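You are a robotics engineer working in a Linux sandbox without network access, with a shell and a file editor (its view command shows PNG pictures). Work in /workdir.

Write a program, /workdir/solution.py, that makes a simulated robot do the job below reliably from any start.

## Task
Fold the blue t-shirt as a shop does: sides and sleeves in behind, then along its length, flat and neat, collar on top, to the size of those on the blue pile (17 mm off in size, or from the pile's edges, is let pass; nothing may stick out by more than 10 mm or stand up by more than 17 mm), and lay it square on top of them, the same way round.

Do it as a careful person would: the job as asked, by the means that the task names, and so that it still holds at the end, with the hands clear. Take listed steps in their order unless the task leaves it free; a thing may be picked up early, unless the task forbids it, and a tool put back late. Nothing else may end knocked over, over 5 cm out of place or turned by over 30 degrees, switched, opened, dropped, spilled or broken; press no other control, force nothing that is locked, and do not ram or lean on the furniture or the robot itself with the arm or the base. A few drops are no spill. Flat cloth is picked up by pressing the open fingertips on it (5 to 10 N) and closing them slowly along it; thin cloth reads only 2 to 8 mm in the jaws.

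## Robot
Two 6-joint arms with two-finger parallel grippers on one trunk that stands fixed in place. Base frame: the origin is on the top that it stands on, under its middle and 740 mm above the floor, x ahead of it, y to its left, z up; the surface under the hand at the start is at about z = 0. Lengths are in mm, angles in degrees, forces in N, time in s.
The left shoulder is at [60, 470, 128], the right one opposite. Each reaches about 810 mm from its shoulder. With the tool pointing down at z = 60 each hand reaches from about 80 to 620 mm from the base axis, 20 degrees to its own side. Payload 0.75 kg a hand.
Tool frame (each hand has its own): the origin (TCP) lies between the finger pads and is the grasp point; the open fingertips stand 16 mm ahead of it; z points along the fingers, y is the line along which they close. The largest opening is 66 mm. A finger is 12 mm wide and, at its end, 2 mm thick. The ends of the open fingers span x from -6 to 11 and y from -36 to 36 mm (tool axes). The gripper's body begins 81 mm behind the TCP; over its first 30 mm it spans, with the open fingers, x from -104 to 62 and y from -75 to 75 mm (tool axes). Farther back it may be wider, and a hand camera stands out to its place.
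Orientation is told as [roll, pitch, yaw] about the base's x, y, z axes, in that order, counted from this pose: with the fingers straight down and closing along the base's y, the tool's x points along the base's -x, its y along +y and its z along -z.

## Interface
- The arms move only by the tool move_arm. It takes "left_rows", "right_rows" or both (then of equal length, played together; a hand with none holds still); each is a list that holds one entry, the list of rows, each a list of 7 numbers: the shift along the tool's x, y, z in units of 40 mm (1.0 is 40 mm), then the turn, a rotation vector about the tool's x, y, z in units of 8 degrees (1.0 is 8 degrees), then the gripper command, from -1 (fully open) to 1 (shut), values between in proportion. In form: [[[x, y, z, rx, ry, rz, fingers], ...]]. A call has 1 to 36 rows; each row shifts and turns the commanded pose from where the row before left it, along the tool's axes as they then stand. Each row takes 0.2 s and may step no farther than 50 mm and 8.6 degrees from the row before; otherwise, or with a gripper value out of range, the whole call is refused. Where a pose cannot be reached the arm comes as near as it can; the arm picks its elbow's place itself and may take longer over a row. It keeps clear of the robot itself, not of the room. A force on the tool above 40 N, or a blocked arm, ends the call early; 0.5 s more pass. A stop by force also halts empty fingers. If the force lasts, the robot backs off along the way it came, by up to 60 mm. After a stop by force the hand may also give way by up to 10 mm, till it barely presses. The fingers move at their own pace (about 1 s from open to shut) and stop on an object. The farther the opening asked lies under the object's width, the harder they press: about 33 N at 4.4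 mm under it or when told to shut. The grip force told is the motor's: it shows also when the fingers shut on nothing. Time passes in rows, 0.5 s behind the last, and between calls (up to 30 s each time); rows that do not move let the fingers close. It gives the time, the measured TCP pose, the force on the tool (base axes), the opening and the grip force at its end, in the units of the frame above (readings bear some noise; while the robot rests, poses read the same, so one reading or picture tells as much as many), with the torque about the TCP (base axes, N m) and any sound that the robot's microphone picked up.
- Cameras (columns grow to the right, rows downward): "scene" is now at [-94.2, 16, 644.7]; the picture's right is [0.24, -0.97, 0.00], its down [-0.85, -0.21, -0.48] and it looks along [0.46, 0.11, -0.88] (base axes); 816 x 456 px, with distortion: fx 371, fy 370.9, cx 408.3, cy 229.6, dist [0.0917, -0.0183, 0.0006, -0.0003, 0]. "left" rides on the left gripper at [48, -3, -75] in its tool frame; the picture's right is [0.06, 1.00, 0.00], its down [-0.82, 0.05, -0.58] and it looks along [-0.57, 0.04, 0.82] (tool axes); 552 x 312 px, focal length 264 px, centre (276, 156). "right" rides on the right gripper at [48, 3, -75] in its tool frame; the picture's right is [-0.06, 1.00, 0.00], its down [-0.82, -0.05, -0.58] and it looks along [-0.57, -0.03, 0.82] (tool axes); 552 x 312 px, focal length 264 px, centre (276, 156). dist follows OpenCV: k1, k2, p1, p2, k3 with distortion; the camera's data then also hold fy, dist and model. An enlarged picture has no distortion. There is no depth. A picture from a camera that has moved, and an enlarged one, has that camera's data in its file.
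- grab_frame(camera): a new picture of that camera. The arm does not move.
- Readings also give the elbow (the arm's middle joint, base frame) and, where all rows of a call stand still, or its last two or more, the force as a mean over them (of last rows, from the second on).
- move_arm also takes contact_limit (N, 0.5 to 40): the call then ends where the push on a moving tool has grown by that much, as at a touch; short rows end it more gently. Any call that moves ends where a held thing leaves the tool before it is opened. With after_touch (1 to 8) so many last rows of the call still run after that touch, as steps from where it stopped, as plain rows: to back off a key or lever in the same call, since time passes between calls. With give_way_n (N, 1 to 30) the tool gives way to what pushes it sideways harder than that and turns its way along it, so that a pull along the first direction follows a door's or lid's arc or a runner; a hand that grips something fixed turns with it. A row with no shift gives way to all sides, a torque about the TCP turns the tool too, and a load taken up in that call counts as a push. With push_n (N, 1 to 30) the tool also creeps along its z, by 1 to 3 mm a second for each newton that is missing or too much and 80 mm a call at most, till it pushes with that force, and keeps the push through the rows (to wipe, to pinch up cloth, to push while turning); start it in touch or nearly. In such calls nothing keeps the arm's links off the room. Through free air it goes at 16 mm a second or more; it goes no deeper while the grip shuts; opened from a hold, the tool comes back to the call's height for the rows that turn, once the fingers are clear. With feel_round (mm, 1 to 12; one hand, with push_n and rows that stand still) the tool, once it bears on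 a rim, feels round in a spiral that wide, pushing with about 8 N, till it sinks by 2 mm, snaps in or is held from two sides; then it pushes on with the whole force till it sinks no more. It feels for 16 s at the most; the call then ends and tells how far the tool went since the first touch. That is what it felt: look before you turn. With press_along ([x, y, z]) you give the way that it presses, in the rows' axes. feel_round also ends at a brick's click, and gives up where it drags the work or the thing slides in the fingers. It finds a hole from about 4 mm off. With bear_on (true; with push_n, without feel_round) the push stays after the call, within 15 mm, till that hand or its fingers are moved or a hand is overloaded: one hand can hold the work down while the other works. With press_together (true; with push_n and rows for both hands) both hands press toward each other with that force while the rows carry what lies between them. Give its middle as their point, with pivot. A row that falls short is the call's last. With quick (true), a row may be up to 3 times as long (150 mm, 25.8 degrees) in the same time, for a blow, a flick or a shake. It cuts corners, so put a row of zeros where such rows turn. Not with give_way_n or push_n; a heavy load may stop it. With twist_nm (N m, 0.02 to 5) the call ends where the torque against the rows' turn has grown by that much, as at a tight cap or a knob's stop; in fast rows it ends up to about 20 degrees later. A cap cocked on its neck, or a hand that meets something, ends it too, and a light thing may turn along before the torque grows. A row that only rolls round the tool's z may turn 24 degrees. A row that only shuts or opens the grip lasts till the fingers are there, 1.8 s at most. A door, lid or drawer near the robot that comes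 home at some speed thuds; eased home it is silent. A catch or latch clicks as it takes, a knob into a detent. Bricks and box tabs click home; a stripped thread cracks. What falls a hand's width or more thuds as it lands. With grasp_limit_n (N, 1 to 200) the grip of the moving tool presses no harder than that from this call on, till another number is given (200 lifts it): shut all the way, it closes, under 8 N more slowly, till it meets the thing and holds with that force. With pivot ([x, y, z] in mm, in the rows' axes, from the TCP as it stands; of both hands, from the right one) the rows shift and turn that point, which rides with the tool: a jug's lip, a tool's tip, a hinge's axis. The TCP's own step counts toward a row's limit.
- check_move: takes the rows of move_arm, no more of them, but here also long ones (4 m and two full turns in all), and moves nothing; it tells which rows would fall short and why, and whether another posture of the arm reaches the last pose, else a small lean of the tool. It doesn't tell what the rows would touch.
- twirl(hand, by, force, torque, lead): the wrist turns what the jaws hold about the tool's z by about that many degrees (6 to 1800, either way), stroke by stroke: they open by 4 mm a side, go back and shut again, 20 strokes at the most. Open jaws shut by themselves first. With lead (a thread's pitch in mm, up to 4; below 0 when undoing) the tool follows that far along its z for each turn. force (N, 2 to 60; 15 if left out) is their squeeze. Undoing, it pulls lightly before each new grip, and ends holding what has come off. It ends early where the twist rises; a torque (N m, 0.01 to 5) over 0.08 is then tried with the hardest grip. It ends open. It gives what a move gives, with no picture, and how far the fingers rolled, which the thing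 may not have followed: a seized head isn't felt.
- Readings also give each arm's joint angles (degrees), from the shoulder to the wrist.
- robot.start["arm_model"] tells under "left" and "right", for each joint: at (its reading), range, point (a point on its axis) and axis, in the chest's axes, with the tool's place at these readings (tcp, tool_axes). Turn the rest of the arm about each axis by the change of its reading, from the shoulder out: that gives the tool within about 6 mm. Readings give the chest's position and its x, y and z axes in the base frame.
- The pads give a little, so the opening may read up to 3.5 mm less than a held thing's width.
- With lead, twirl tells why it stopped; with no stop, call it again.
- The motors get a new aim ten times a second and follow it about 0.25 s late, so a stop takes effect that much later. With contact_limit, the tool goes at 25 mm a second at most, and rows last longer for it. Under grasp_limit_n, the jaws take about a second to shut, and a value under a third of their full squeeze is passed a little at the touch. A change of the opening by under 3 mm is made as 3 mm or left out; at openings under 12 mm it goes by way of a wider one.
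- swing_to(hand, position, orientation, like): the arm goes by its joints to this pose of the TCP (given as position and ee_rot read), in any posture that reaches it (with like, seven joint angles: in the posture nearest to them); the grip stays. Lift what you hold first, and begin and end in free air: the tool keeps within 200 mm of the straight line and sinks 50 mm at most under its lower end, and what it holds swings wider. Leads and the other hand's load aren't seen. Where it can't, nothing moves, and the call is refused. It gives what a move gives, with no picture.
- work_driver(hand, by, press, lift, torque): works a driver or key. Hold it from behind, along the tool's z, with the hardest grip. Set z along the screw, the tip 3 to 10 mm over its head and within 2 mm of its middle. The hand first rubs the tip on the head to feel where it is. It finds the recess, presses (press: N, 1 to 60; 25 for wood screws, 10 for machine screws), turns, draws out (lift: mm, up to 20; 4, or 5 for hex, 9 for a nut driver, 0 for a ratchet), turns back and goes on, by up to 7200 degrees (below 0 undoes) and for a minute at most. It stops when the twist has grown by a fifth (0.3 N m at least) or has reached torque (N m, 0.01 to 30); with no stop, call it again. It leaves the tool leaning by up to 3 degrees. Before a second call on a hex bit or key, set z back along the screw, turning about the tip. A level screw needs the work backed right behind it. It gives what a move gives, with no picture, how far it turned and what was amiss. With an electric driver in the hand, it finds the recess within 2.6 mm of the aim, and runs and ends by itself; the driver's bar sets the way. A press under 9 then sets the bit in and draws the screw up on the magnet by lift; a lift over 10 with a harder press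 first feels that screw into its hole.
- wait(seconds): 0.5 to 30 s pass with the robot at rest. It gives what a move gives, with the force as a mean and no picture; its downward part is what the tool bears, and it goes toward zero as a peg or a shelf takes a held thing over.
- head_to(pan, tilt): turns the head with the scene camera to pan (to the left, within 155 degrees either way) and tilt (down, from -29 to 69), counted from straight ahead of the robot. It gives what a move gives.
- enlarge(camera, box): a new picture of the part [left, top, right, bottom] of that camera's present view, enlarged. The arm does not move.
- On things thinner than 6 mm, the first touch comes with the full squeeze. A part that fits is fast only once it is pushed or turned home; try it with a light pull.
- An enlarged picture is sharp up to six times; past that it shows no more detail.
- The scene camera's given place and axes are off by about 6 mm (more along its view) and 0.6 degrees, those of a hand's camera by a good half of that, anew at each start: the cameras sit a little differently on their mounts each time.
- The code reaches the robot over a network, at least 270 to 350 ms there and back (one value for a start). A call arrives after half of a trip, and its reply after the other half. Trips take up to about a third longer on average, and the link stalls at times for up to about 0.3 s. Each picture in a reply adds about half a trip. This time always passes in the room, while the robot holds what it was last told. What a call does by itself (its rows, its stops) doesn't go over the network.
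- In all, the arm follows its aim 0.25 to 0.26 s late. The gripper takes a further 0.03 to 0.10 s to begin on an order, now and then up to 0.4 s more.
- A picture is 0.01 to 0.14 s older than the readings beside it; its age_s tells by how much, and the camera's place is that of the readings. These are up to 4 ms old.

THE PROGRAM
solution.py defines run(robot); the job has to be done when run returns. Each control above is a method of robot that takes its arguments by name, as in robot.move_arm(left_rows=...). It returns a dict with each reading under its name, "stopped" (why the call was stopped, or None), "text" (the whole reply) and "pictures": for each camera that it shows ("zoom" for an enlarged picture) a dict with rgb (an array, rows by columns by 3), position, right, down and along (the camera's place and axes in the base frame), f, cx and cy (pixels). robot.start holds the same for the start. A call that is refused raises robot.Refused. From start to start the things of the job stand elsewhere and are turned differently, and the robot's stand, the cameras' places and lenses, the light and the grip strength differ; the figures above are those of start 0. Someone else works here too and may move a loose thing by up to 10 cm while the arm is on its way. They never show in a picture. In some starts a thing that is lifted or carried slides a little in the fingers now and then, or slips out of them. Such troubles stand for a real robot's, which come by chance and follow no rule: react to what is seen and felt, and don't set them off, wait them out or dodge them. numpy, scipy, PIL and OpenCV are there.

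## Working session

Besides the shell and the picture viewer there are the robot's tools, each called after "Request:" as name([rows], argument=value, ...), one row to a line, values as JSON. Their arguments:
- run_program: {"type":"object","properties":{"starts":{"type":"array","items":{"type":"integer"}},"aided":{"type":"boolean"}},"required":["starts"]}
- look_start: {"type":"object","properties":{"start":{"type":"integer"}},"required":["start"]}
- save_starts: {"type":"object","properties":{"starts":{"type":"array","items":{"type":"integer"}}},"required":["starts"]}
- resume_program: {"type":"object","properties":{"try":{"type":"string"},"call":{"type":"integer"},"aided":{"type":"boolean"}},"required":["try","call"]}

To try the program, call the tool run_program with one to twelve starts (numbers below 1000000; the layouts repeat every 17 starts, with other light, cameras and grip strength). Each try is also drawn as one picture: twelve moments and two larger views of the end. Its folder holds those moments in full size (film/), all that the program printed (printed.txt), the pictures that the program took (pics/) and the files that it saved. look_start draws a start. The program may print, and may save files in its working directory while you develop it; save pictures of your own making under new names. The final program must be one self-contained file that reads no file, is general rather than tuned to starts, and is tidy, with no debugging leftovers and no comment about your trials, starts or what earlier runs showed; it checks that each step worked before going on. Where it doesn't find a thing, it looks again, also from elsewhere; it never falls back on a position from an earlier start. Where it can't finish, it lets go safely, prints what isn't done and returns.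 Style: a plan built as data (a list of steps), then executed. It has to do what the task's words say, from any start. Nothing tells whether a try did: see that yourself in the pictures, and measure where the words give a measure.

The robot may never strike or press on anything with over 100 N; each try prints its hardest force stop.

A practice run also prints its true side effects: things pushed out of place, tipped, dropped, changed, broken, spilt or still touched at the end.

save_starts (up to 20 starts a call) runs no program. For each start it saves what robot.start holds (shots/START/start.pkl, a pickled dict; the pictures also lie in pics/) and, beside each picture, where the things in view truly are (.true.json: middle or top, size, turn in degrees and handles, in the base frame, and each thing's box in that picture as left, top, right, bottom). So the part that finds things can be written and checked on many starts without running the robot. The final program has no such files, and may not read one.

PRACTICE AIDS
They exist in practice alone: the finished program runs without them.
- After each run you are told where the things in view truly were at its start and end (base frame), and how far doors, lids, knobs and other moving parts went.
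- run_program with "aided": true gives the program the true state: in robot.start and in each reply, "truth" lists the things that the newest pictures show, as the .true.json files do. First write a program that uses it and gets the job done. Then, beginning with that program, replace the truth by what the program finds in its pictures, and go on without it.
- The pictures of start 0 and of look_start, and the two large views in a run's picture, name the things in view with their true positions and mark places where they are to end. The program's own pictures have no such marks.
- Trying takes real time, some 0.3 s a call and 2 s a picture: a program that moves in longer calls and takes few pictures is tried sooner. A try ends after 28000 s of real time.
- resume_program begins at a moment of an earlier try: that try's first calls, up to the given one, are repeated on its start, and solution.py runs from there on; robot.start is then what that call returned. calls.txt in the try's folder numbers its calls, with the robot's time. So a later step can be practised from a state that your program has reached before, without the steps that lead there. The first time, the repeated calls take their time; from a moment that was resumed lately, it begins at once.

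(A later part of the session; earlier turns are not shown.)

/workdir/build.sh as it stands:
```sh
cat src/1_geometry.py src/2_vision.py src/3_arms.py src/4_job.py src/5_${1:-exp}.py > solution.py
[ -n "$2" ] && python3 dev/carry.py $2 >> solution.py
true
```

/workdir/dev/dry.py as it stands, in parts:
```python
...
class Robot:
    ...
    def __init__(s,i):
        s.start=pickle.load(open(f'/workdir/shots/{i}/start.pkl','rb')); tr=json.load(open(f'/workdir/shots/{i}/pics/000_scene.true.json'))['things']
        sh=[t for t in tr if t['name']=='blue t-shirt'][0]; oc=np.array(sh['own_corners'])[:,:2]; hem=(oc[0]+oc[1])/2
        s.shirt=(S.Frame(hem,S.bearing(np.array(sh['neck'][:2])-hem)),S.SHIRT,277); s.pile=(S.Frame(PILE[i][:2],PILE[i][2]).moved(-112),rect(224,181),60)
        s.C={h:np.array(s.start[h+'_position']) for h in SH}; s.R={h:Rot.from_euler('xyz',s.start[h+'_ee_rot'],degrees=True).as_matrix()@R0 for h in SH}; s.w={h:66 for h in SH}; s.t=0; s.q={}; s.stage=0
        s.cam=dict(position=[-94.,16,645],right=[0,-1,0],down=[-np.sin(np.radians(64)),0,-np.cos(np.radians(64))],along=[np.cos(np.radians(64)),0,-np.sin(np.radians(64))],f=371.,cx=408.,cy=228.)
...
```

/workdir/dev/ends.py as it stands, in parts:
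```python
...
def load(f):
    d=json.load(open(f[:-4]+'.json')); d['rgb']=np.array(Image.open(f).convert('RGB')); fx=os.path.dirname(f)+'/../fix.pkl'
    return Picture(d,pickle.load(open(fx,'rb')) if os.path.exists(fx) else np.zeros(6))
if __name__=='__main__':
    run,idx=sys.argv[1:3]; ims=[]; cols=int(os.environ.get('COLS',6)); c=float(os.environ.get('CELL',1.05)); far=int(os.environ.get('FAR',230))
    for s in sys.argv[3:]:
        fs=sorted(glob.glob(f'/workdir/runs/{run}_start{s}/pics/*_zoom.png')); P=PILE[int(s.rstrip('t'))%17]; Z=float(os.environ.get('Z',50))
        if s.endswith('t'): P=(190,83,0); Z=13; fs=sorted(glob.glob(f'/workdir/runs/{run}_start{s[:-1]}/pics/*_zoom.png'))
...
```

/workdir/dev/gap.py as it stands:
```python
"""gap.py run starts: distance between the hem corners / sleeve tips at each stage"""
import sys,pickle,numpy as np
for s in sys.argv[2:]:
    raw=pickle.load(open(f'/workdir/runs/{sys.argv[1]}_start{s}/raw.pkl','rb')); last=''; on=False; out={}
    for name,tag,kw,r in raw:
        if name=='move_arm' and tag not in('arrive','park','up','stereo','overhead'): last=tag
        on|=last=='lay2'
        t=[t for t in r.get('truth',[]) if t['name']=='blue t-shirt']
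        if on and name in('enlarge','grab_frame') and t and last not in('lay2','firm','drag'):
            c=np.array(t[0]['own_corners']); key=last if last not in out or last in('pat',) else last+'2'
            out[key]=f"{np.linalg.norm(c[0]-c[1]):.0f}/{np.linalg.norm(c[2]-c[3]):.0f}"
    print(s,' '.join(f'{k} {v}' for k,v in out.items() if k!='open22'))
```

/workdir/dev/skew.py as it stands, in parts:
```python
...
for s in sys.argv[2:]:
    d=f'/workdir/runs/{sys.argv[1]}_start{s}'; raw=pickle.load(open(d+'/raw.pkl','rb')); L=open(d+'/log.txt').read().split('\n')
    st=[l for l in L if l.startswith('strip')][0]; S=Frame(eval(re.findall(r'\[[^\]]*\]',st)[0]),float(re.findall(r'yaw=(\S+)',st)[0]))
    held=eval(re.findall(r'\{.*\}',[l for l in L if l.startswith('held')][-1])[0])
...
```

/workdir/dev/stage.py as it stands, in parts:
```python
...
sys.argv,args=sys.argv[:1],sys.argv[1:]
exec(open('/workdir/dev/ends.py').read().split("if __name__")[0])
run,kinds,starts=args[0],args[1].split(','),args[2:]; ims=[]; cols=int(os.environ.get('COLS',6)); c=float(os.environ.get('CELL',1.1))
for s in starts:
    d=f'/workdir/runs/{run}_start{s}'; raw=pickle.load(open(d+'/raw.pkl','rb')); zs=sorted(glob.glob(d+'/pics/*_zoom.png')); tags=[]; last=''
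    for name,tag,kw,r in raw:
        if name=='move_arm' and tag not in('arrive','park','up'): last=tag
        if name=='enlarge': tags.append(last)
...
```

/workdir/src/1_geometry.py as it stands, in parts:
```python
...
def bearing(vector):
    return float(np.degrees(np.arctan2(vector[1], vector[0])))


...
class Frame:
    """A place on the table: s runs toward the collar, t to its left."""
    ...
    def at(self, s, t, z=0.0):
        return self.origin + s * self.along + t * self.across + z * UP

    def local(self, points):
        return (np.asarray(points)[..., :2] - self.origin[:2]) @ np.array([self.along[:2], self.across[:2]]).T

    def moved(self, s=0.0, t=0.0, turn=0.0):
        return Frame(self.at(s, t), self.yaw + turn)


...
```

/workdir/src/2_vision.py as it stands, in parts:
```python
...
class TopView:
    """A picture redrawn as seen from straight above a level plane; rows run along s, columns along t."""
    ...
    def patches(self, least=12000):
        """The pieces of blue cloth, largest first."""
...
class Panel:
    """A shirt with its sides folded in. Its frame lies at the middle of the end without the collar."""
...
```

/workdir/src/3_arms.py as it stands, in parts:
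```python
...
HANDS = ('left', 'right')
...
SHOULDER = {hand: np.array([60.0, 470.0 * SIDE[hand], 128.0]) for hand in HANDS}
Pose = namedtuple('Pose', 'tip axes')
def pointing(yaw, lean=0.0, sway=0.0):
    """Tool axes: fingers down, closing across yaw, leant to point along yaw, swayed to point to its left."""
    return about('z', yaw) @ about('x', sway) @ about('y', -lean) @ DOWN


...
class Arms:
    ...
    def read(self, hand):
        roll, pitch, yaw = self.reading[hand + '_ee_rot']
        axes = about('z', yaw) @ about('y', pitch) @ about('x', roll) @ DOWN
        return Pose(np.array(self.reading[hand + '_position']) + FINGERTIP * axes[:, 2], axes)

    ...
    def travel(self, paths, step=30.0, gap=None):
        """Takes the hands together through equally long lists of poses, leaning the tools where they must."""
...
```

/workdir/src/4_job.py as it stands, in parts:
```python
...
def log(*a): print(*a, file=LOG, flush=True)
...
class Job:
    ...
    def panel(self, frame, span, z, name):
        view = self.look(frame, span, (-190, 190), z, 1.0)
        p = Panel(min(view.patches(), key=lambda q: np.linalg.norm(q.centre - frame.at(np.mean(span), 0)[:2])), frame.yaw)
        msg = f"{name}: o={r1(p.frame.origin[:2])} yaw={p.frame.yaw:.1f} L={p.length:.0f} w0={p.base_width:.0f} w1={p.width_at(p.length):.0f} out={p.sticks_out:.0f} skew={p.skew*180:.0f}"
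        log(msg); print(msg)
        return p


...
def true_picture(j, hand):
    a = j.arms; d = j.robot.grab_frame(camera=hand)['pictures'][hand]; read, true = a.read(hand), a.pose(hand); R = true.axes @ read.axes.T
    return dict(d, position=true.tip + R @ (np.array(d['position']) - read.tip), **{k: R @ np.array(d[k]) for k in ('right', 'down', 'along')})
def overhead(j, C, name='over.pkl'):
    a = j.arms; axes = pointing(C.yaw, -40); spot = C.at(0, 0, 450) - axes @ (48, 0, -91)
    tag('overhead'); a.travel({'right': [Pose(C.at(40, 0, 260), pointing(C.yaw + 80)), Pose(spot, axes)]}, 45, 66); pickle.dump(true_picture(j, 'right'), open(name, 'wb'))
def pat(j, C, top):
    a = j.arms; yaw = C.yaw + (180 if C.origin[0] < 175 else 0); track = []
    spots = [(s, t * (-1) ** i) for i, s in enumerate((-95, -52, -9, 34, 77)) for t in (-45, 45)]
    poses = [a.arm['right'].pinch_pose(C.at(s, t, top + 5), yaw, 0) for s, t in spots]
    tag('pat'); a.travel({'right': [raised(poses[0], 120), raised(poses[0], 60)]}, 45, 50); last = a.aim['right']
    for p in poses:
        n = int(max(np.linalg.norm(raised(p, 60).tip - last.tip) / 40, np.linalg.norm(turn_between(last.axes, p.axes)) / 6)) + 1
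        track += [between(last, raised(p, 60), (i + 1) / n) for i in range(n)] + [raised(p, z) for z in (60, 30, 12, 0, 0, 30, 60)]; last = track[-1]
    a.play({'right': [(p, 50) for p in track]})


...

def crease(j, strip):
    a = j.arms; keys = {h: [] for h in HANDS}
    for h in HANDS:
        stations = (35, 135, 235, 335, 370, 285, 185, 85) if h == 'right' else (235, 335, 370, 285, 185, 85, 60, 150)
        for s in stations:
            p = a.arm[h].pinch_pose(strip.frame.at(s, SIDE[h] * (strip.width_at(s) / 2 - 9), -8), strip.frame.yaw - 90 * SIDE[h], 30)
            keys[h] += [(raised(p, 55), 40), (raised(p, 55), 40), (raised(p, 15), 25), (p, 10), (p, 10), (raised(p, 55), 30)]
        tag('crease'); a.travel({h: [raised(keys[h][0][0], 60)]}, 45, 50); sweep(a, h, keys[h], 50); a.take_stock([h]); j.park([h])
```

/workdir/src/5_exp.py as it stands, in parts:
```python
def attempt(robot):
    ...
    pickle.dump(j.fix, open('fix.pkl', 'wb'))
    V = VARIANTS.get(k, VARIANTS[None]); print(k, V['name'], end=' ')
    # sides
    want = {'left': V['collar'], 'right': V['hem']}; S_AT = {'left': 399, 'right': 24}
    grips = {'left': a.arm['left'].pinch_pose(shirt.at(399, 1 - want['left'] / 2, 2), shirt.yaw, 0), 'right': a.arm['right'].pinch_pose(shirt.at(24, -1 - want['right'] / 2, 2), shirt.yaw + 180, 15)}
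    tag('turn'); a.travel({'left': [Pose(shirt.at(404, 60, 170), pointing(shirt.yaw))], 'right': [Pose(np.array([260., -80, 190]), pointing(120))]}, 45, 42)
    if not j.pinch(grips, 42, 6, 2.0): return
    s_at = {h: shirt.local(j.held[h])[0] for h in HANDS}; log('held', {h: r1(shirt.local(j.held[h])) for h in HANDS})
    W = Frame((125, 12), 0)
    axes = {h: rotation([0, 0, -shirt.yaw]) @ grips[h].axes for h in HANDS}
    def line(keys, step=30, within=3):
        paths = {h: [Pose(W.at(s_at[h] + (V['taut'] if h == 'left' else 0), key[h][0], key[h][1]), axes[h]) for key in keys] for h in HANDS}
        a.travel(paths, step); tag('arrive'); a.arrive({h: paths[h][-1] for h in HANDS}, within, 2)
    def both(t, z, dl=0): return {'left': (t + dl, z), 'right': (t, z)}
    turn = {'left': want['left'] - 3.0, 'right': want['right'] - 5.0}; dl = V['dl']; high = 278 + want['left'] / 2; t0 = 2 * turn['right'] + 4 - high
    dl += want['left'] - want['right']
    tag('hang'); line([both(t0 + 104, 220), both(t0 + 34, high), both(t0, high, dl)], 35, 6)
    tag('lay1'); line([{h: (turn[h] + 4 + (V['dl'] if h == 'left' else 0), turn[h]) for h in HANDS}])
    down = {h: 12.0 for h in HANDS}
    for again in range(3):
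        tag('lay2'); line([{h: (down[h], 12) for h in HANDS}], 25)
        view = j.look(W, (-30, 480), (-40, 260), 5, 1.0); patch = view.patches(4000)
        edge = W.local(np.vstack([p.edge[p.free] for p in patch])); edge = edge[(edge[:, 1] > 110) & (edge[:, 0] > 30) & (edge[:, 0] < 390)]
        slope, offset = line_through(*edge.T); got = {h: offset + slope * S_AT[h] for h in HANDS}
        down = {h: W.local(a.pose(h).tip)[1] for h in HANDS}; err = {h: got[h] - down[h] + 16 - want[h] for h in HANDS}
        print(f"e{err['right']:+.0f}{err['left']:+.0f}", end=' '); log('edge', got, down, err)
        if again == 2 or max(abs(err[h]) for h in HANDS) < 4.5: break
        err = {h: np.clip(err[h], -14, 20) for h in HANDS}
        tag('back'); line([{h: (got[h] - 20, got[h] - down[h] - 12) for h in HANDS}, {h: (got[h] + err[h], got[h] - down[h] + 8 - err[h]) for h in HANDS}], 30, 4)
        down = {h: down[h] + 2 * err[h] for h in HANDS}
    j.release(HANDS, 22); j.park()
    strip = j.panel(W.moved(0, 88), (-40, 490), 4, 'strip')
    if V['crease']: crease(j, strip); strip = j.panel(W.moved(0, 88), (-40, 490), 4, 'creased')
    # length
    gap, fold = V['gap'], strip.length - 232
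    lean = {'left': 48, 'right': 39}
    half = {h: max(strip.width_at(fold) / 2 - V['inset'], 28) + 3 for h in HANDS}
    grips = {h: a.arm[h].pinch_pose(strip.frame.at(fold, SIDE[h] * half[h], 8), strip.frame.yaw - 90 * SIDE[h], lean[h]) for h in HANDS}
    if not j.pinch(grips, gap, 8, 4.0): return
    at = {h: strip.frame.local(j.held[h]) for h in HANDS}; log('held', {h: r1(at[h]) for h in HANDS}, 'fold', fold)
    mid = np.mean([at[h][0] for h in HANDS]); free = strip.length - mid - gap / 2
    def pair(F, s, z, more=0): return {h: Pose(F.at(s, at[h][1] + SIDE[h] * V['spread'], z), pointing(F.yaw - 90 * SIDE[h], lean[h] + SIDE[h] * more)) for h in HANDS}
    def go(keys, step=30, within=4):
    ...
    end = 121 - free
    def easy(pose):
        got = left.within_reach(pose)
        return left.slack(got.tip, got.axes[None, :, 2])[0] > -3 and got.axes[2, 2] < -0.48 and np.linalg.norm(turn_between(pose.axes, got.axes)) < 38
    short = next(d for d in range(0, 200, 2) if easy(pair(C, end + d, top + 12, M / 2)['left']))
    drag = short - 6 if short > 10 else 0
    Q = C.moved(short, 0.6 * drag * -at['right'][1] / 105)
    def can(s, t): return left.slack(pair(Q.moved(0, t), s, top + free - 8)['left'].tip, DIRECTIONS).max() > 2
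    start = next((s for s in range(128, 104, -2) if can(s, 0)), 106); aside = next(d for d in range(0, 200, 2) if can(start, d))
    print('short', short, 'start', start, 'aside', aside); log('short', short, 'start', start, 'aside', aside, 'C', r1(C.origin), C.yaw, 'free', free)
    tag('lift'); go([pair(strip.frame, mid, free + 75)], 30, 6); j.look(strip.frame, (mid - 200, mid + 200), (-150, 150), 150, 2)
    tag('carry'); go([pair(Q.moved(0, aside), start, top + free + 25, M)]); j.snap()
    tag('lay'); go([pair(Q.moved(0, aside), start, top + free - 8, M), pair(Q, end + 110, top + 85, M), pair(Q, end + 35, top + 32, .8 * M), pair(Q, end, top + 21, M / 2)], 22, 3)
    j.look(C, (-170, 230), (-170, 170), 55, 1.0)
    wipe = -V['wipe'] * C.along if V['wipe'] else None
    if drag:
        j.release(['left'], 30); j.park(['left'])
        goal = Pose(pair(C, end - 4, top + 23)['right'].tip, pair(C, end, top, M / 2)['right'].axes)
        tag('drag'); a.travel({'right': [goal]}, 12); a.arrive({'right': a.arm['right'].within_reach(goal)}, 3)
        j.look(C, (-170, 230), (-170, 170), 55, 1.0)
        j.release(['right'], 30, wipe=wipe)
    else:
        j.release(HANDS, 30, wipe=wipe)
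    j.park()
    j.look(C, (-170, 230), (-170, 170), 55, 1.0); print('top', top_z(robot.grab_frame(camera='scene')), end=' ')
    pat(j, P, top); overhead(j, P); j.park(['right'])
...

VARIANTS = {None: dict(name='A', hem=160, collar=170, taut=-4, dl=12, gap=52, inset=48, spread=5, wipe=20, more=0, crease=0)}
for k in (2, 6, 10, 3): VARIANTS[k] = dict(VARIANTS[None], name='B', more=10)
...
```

View /tmp/a.png

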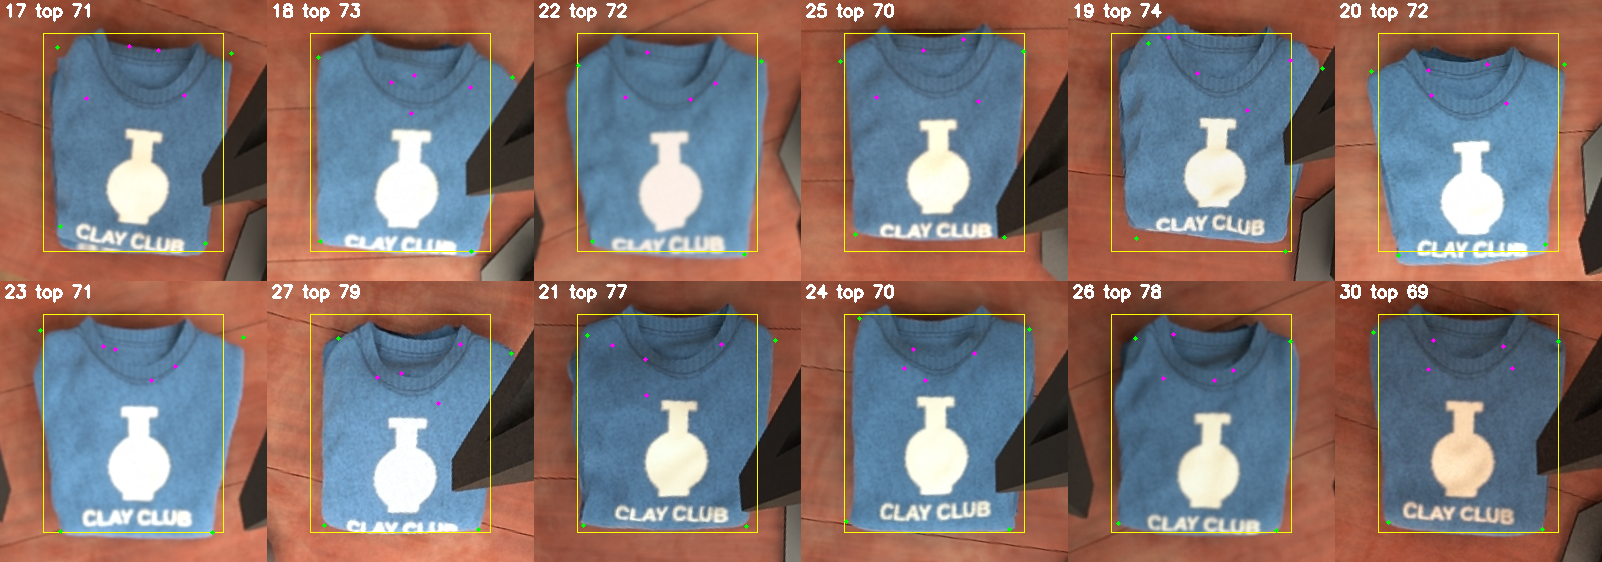

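View /tmp/t.png

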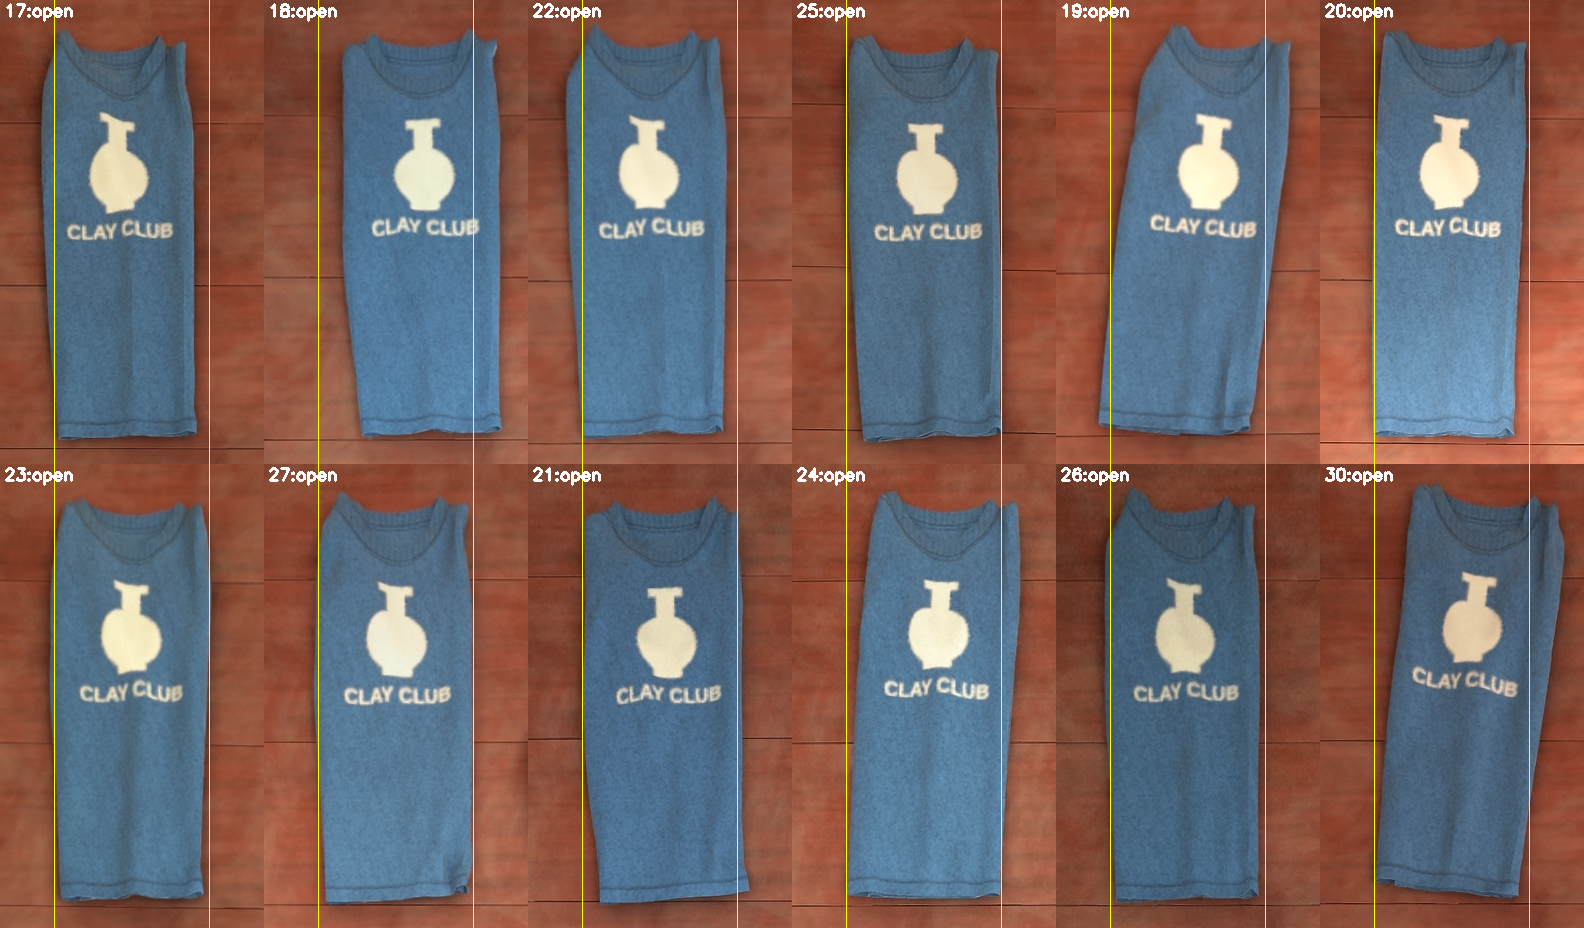

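```bash
cd /workdir && cat > dev/sides.py <<'E'
"""sides.py run starts: outward move of each hem corner / sleeve tip from the strip to the hang and to the end; strip barrel"""
import sys,pickle,re,glob,json,os,numpy as np
sys.argv,args=sys.argv[:1],sys.argv[1:]
exec(open('/workdir/dev/ends.py').read().split("if __name__")[0])
A=[]
for s in args[1:]:
    d=f'/workdir/runs/{args[0]}_start{s}'; raw=pickle.load(open(d+'/raw.pkl','rb')); last=''; on=False; out={}; zs=iter(sorted(glob.glob(d+'/pics/*_zoom.png')))
    T=[r[3]['truth'] for r in raw if len(r[3].get('truth',[]))>2][-1]; P=max([t for t in T if t['name'].startswith('folded')],key=lambda t:t['centre'][2])
    L=[l for l in open(d+'/log.txt') if l.startswith('strip')][0]; yaw=float(re.findall(r'yaw=(\S+)',L)[0])
    for name,tag,kw,r in raw:
        if name=='move_arm' and tag not in('arrive','park','up','stereo','overhead'): last=tag
        t=[t for t in r.get('truth',[]) if t['name']=='blue t-shirt']
        if name=='enlarge':
            z=next(zs)
            if t and last not in out: out[last]=(t[0],z)
    def tips(t,F): return F.local(np.array(t['own_corners']))[:,1]*(1,-1,-1,1),F.local(np.array(t['neck']))[1]
    t0,z=out['open']; F0=Frame(t0['centre'],yaw); a,n0=tips(t0,F0); b,n1=tips(out['lift'][0],F0)
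    t=out['pat'][0]; F=Frame(P['centre'],P['yaw']+90); k=F.local(np.array(t['corners'])); near=k[np.argsort(k[:,0])[:2]]; far=k[np.argsort(k[:,0])[2:]]; F=F.moved(0,near[:,1].mean()); c,n2=tips(t,F)
    p=Panel(TopView(load(z),F0,(-280,260),(-140,140),4,1).patches()[0],yaw); e=p.edge
    side=lambda s,g:np.max(g*e[abs(e[:,0]-s)<6,1])
    bar=[side(215,g)-(side(25,g)+side(380,g))/2 for g in(1,-1)]; w=[side(s,1)+side(s,-1) for s in(25,215,380)]
    row=np.r_[w,bar,b-a,n1-n0,c-a,n2-n0,np.ptp(near[:,1]),far[:,1].max()-near[:,1].max(),near[:,1].min()-far[:,1].min()]; A.append(row)
    fmt='w %3.0f %3.0f %3.0f barrel L%+3.0f R%+3.0f | hang hemL%+4.0f hemR%+4.0f slvR%+4.0f slvL%+4.0f neck%+4.0f | end %+4.0f %+4.0f %+4.0f %+4.0f neck%+4.0f | fold %3.0f flare L%+3.0f R%+3.0f'
    print(s.rjust(3),fmt%tuple(row))
print('avg',fmt%tuple(np.mean(A,0)))
E
python3 dev/sides.py 017 17 18 22 25 19 20 23 27 21 24 26 30; python3 dev/sides.py 014 0 1 2 3 4 5 6 7 9 10 11 15 | tail -1
```

```text
 17 w 152 164 159 barrel L +5 R +4 | hang hemL  +8 hemR +18 slvR +10 slvL +20 neck  -2 | end  +12  +27   +6  +17 neck -24 | fold 153 flare L +3 R+27
 18 w 156 173 169 barrel L +9 R +1 | hang hemL +28 hemR +29 slvR +49 slvL +71 neck  +1 | end  -15  +73  +62  +54 neck -16 | fold 158 flare L +2 R+44
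 22 w 157 173 172 barrel L +4 R +4 | hang hemL +28 hemR +42 slvR +19 slvL +51 neck  -5 | end  +15  +47  +15  +39 neck  -5 | fold 160 flare L+15 R+18
 25 w 154 165 161 barrel L +5 R +2 | hang hemL +20 hemR +16 slvR  +8 slvL +28 neck  -0 | end  +12  +30  +12  +20 neck  -8 | fold 156 flare L+16 R+20
 19 w 167 173 165 barrel L +5 R +2 | hang hemL +15 hemR +66 slvR +37 slvL +38 neck -13 | end  +22  +79  +36  +28 neck -17 | fold 157 flare L-13 R+39
 20 w 155 162 160 barrel L +4 R +0 | hang hemL +35 hemR  +3 slvR +26 slvL +23 neck  -7 | end  +49   +8  +27  +38 neck  -0 | fold 155 flare L+29 R+20
 23 w 158 172 170 barrel L +6 R +2 | hang hemL +43 hemR +12 slvR +29 slvL +33 neck  -4 | end  +40  +33  +37  +43 neck  -2 | fold 159 flare L+21 R+33
 27 w 160 174 164 barrel L +7 R +5 | hang hemL +10 hemR +15 slvR +20 slvL +52 neck  -8 | end   -8  +44  +28  +27 neck -16 | fold 162 flare L-15 R+35
 21 w 165 175 171 barrel L+10 R -3 | hang hemL +34 hemR +12 slvR +32 slvL +58 neck  +3 | end  +52  +32  +45  +83 neck -13 | fold 172 flare L -4 R+30
 24 w 169 172 167 barrel L +4 R -0 | hang hemL +10 hemR +23 slvR +26 slvL +76 neck  -2 | end   +9  +37  +49  +73 neck -10 | fold 170 flare L-13 R+21
 26 w 159 170 164 barrel L +5 R +3 | hang hemL +11 hemR +15 slvR  +8 slvL +47 neck -13 | end  +18  +36  +14  +49 neck -16 | fold 166 flare L-17 R+15
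 30 w 158 170 174 barrel L +3 R +1 | hang hemL +40 hemR  +8 slvR  +9 slvL +38 neck  +8 | end  +39  +28  +20  +24 neck -12 | fold 162 flare L+16 R+17
avg w 159 170 166 barrel L +6 R +2 | hang hemL +23 hemR +22 slvR +23 slvL +45 neck  -4 | end  +20  +39  +29  +41 neck -12 | fold 161 flare L +3 R+27
avg w 193 196 190 barrel L +4 R +0 | hang hemL +11 hemR +22 slvR +32 slvL +41 neck  -6 | end  +13  +37  +37  +44 neck -10 | fold 187 flare L -1 R+19
```

```bash
cd /workdir && python3 dev/gap.py 012 0 1 3 11 13; FAR=150 python3 dev/ends.py 012 -1 0t 1t 3t 11t 13t; cp /tmp/t.png /tmp/a.png; COLS=5 RAWPIC=320 CELL=1.2 python3 dev/stage.py 012 lift 0 1 3 11 13; python3 -c "
from PIL import Image
a=Image.open('/tmp/a.png');b=Image.open('/tmp/t.png');c=Image.new('RGB',(1600,a.height+b.height));c.paste(a,(0,0));c.paste(b,(0,a.height));c.save('/tmp/t.png')"
```

```text
0 open 33/142 lift 58/77 carry 63/55 lay 77/55 open2 76/54
1 open 48/152 lift 57/117 carry 56/106 lay 52/102 open2 53/103
3 open 35/136 lift 36/129 carry 26/120 lay 26/120 open2 26/120
11 open 39/140 lift 51/116 carry 55/97 lay 63/70 open2 64/71
13 open 26/137 lift 28/132 carry 22/116 lay 22/119 open2 22/120
```

View /tmp/t.png

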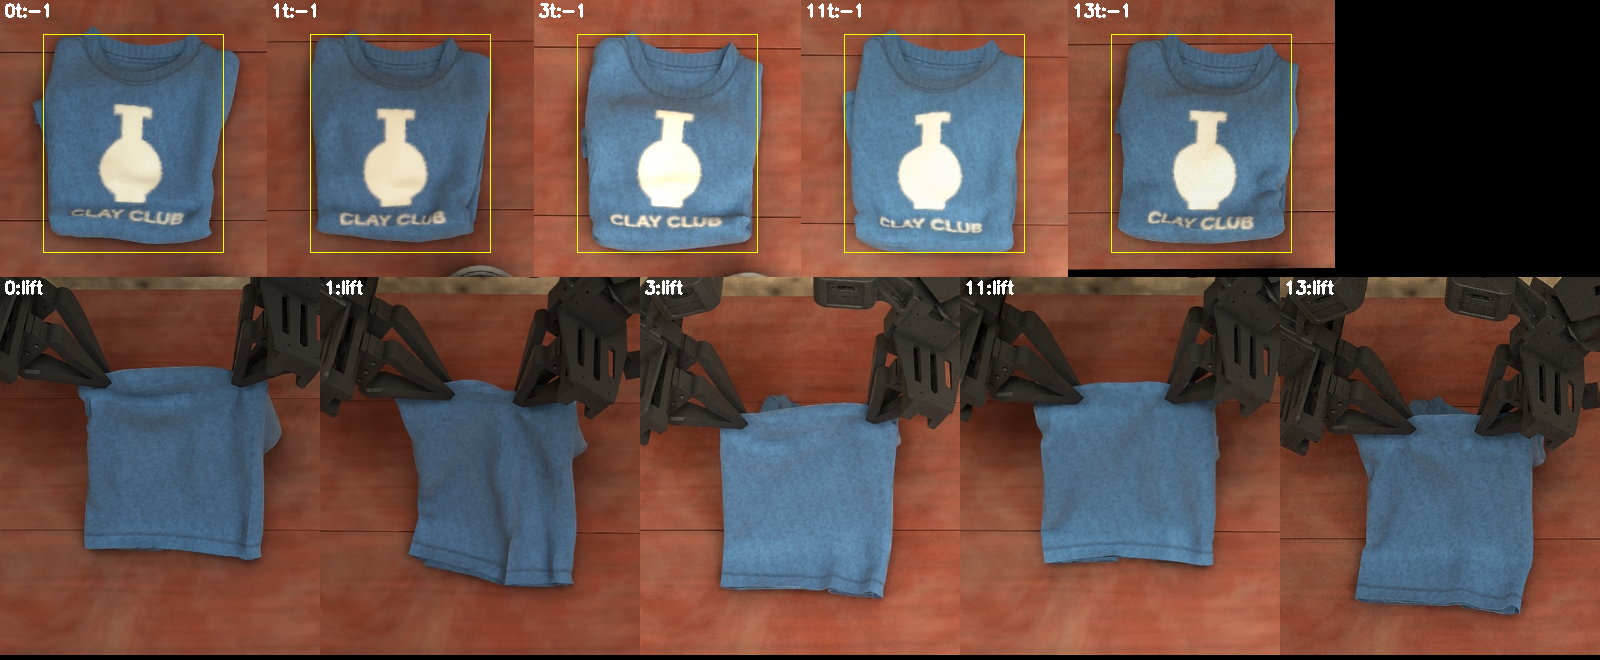

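```bash
cd /workdir && python3 - <<'E'
p='src/4_job.py'; s=open(p).read()
old=s[s.index("def overhead"):s.index("def pat(")]
new='''def overhead(j, C, name='over.pkl'):
    a = j.arms; axes = pointing(bearing(C.origin - SHOULDER['right']) - 105, -40); spot = C.at(0, 0, 470) - axes @ (48, 0, -91)
    tag('overhead'); a.travel({'right': [Pose(C.at(40, 0, 260), pointing(C.yaw + 60)), Pose(spot, axes)]}, 45, 66); pickle.dump(true_picture(j, 'right'), open(name, 'wb'))
'''
s=s.replace(old,new); s=s[:s.index("\n\ndef crease")]
open(p,'w').write(s)
p='src/5_exp.py'; s=open(p).read()
s=s.replace("W.at(s_at[h] + (V['taut'] if h == 'left' else 0), key[h][0], key[h][1])","W.at(s_at[h] + (V['taut'] if h == 'left' else 0) + key.get('s', 0), key[h][0], key[h][1])")
s=s.replace("W = Frame((125, 12), 0)","D = V['drag']; W = Frame((125 + max(D - 15, 0), 12), 0)")
s=s.replace("def both(t, z, dl=0): return {'left': (t + dl, z), 'right': (t, z)}","def both(t, z, dl=0, s=0): return {'left': (t + dl, z), 'right': (t, z), 's': s}")
s=s.replace("line([both(t0 + 104, 220), both(t0 + 34, high), both(t0, high, dl)], 35, 6)","line([both(t0 + 104, 220), both(t0 + 34, high, 0, -D), both(t0, high, dl, -D)], 35, 6)")
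s=s.replace("tag('lay1'); line([{h:","tag('lay1'); line([both(t0 + 30, high - 30, dl, -D), both(t0 + 108, high - 108, dl), {h:")
s=s.replace("""        if again == 2 or max(abs(err[h]) for h in HANDS) < 4.5: break
        err = {h: np.clip(err[h], -14, 20) for h in HANDS}
""","""        mean = np.mean(list(err.values()))
        if again == 1 or abs(mean) < 3: break
        err = {h: np.clip((err[h] + mean) / 2, -10, 20) for h in HANDS}
""")
s=s.replace("    if V['crease']: crease(j, strip); strip = j.panel(W.moved(0, 88), (-40, 490), 4, 'creased')\n","")
s=s.replace("strip.length - 232","strip.length - 232 + V['shift']")
s=s.replace("aside = next(d for d in range(0, 200, 2) if can(start, d))","aside = next(d for d in range(8, 200, 2) if can(start, d))")
s=s.replace("pair(Q, end + 110, top + 85, M)","pair(Q.moved(0, 4), end + 110, top + 85, M)")
s=s.replace("pair(C, end - 4, top + 23)","pair(C, end, top + 23)")
s=s[:s.index("VARIANTS = ")]+'''VARIANTS = {None: dict(name='D', hem=160, collar=170, taut=-4, dl=12, gap=66, inset=52, spread=5, wipe=20, more=0, drag=0, shift=22)}
for k in (2, 6, 10, 3): VARIANTS[k] = dict(VARIANTS[None], name='E', drag=40, shift=0)
for k in (4, 7, 9, 13): VARIANTS[k] = dict(VARIANTS[None], name='F', drag=70, shift=0)
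'''
open(p,'w').write(s)
E
sh build.sh; timeout 500 python3 -u dev/dry.py 0 1 2 3 4 6 7 9 10 13 15 2>&1 | cut -c1-150 | grep -v "^top\|^=" | tail -40
```

```text
0 D w l3.5/0 r3.5/0 e+14+4 e-9-9 strip: o=[131.8, 124.9] yaw=-1.2 L=443 w0=176 w1=177 out=1 skew=0
w l6/0 r6/0 short 40 start 128 aside 8
1 D w l3.5/0 r3.5/0 e+14+4 e-9-9 strip: o=[129.4, 124.9] yaw=-1.3 L=443 w0=176 w1=177 out=1 skew=0
w l6/0 r6/0 short 0 start 128 aside 8
2 E w l3.5/0 r3.5/0 e+14+4 e-9-9 strip: o=[155.2, 122.4] yaw=-0.6 L=443 w0=176 w1=176 out=1 skew=-0
w l6/0 r6/0 short 0 start 128 aside 8
3 E w l3.5/0 r3.5/0 e+14+4 e-9-9 strip: o=[156.3, 125.4] yaw=-1.2 L=444 w0=177 w1=176 out=1 skew=-0
w l6/0 r6/0 short 52 start 128 aside 8
4 F w l3.5/0 r3.5/0 e+14+4 e-9-9 strip: o=[184.5, 123.0] yaw=-0.7 L=444 w0=177 w1=176 out=1 skew=-0
w l6/0 r6/0 short 0 start 128 aside 8
6 E w l3.5/0 r3.5/0 e+14+4 e-9-9 strip: o=[156.0, 124.7] yaw=-1.0 L=444 w0=177 w1=176 out=1 skew=0
w l6/0 r6/0 short 0 start 128 aside 8
7 F w l3.5/0 r3.5/0 e+14+3 e-9-9 strip: o=[184.2, 123.2] yaw=-0.7 L=443 w0=176 w1=176 out=1 skew=-1
w l6/0 r6/0 short 0 start 128 aside 8
9 F w l3.5/0 r3.5/0 e+14+4 e-9-9 strip: o=[184.2, 125.2] yaw=-0.9 L=443 w0=176 w1=176 out=1 skew=0
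w l6/0 r6/0 short 0 start 128 aside 8
10 E w l3.5/0 r3.5/0 e+14+4 e-9-9 strip: o=[154.4, 123.0] yaw=-0.7 L=443 w0=176 w1=177 out=1 skew=-0
w l6/0 r6/0 short 0 start 128 aside 8
13 F w l3.5/0 r3.5/0 e+14+4 e-9-9 strip: o=[186.5, 124.9] yaw=-1.1 L=445 w0=176 w1=177 out=1 skew=0
w l6/0 r6/0 short 40 start 128 aside 8
15 D w l3.5/0 r3.5/0 e+14+4 e-9-9 strip: o=[131.9, 124.9] yaw=-1.2 L=443 w0=176 w1=176 out=1 skew=0
w l6/0 r6/0 short 0 start 128 aside 8
```

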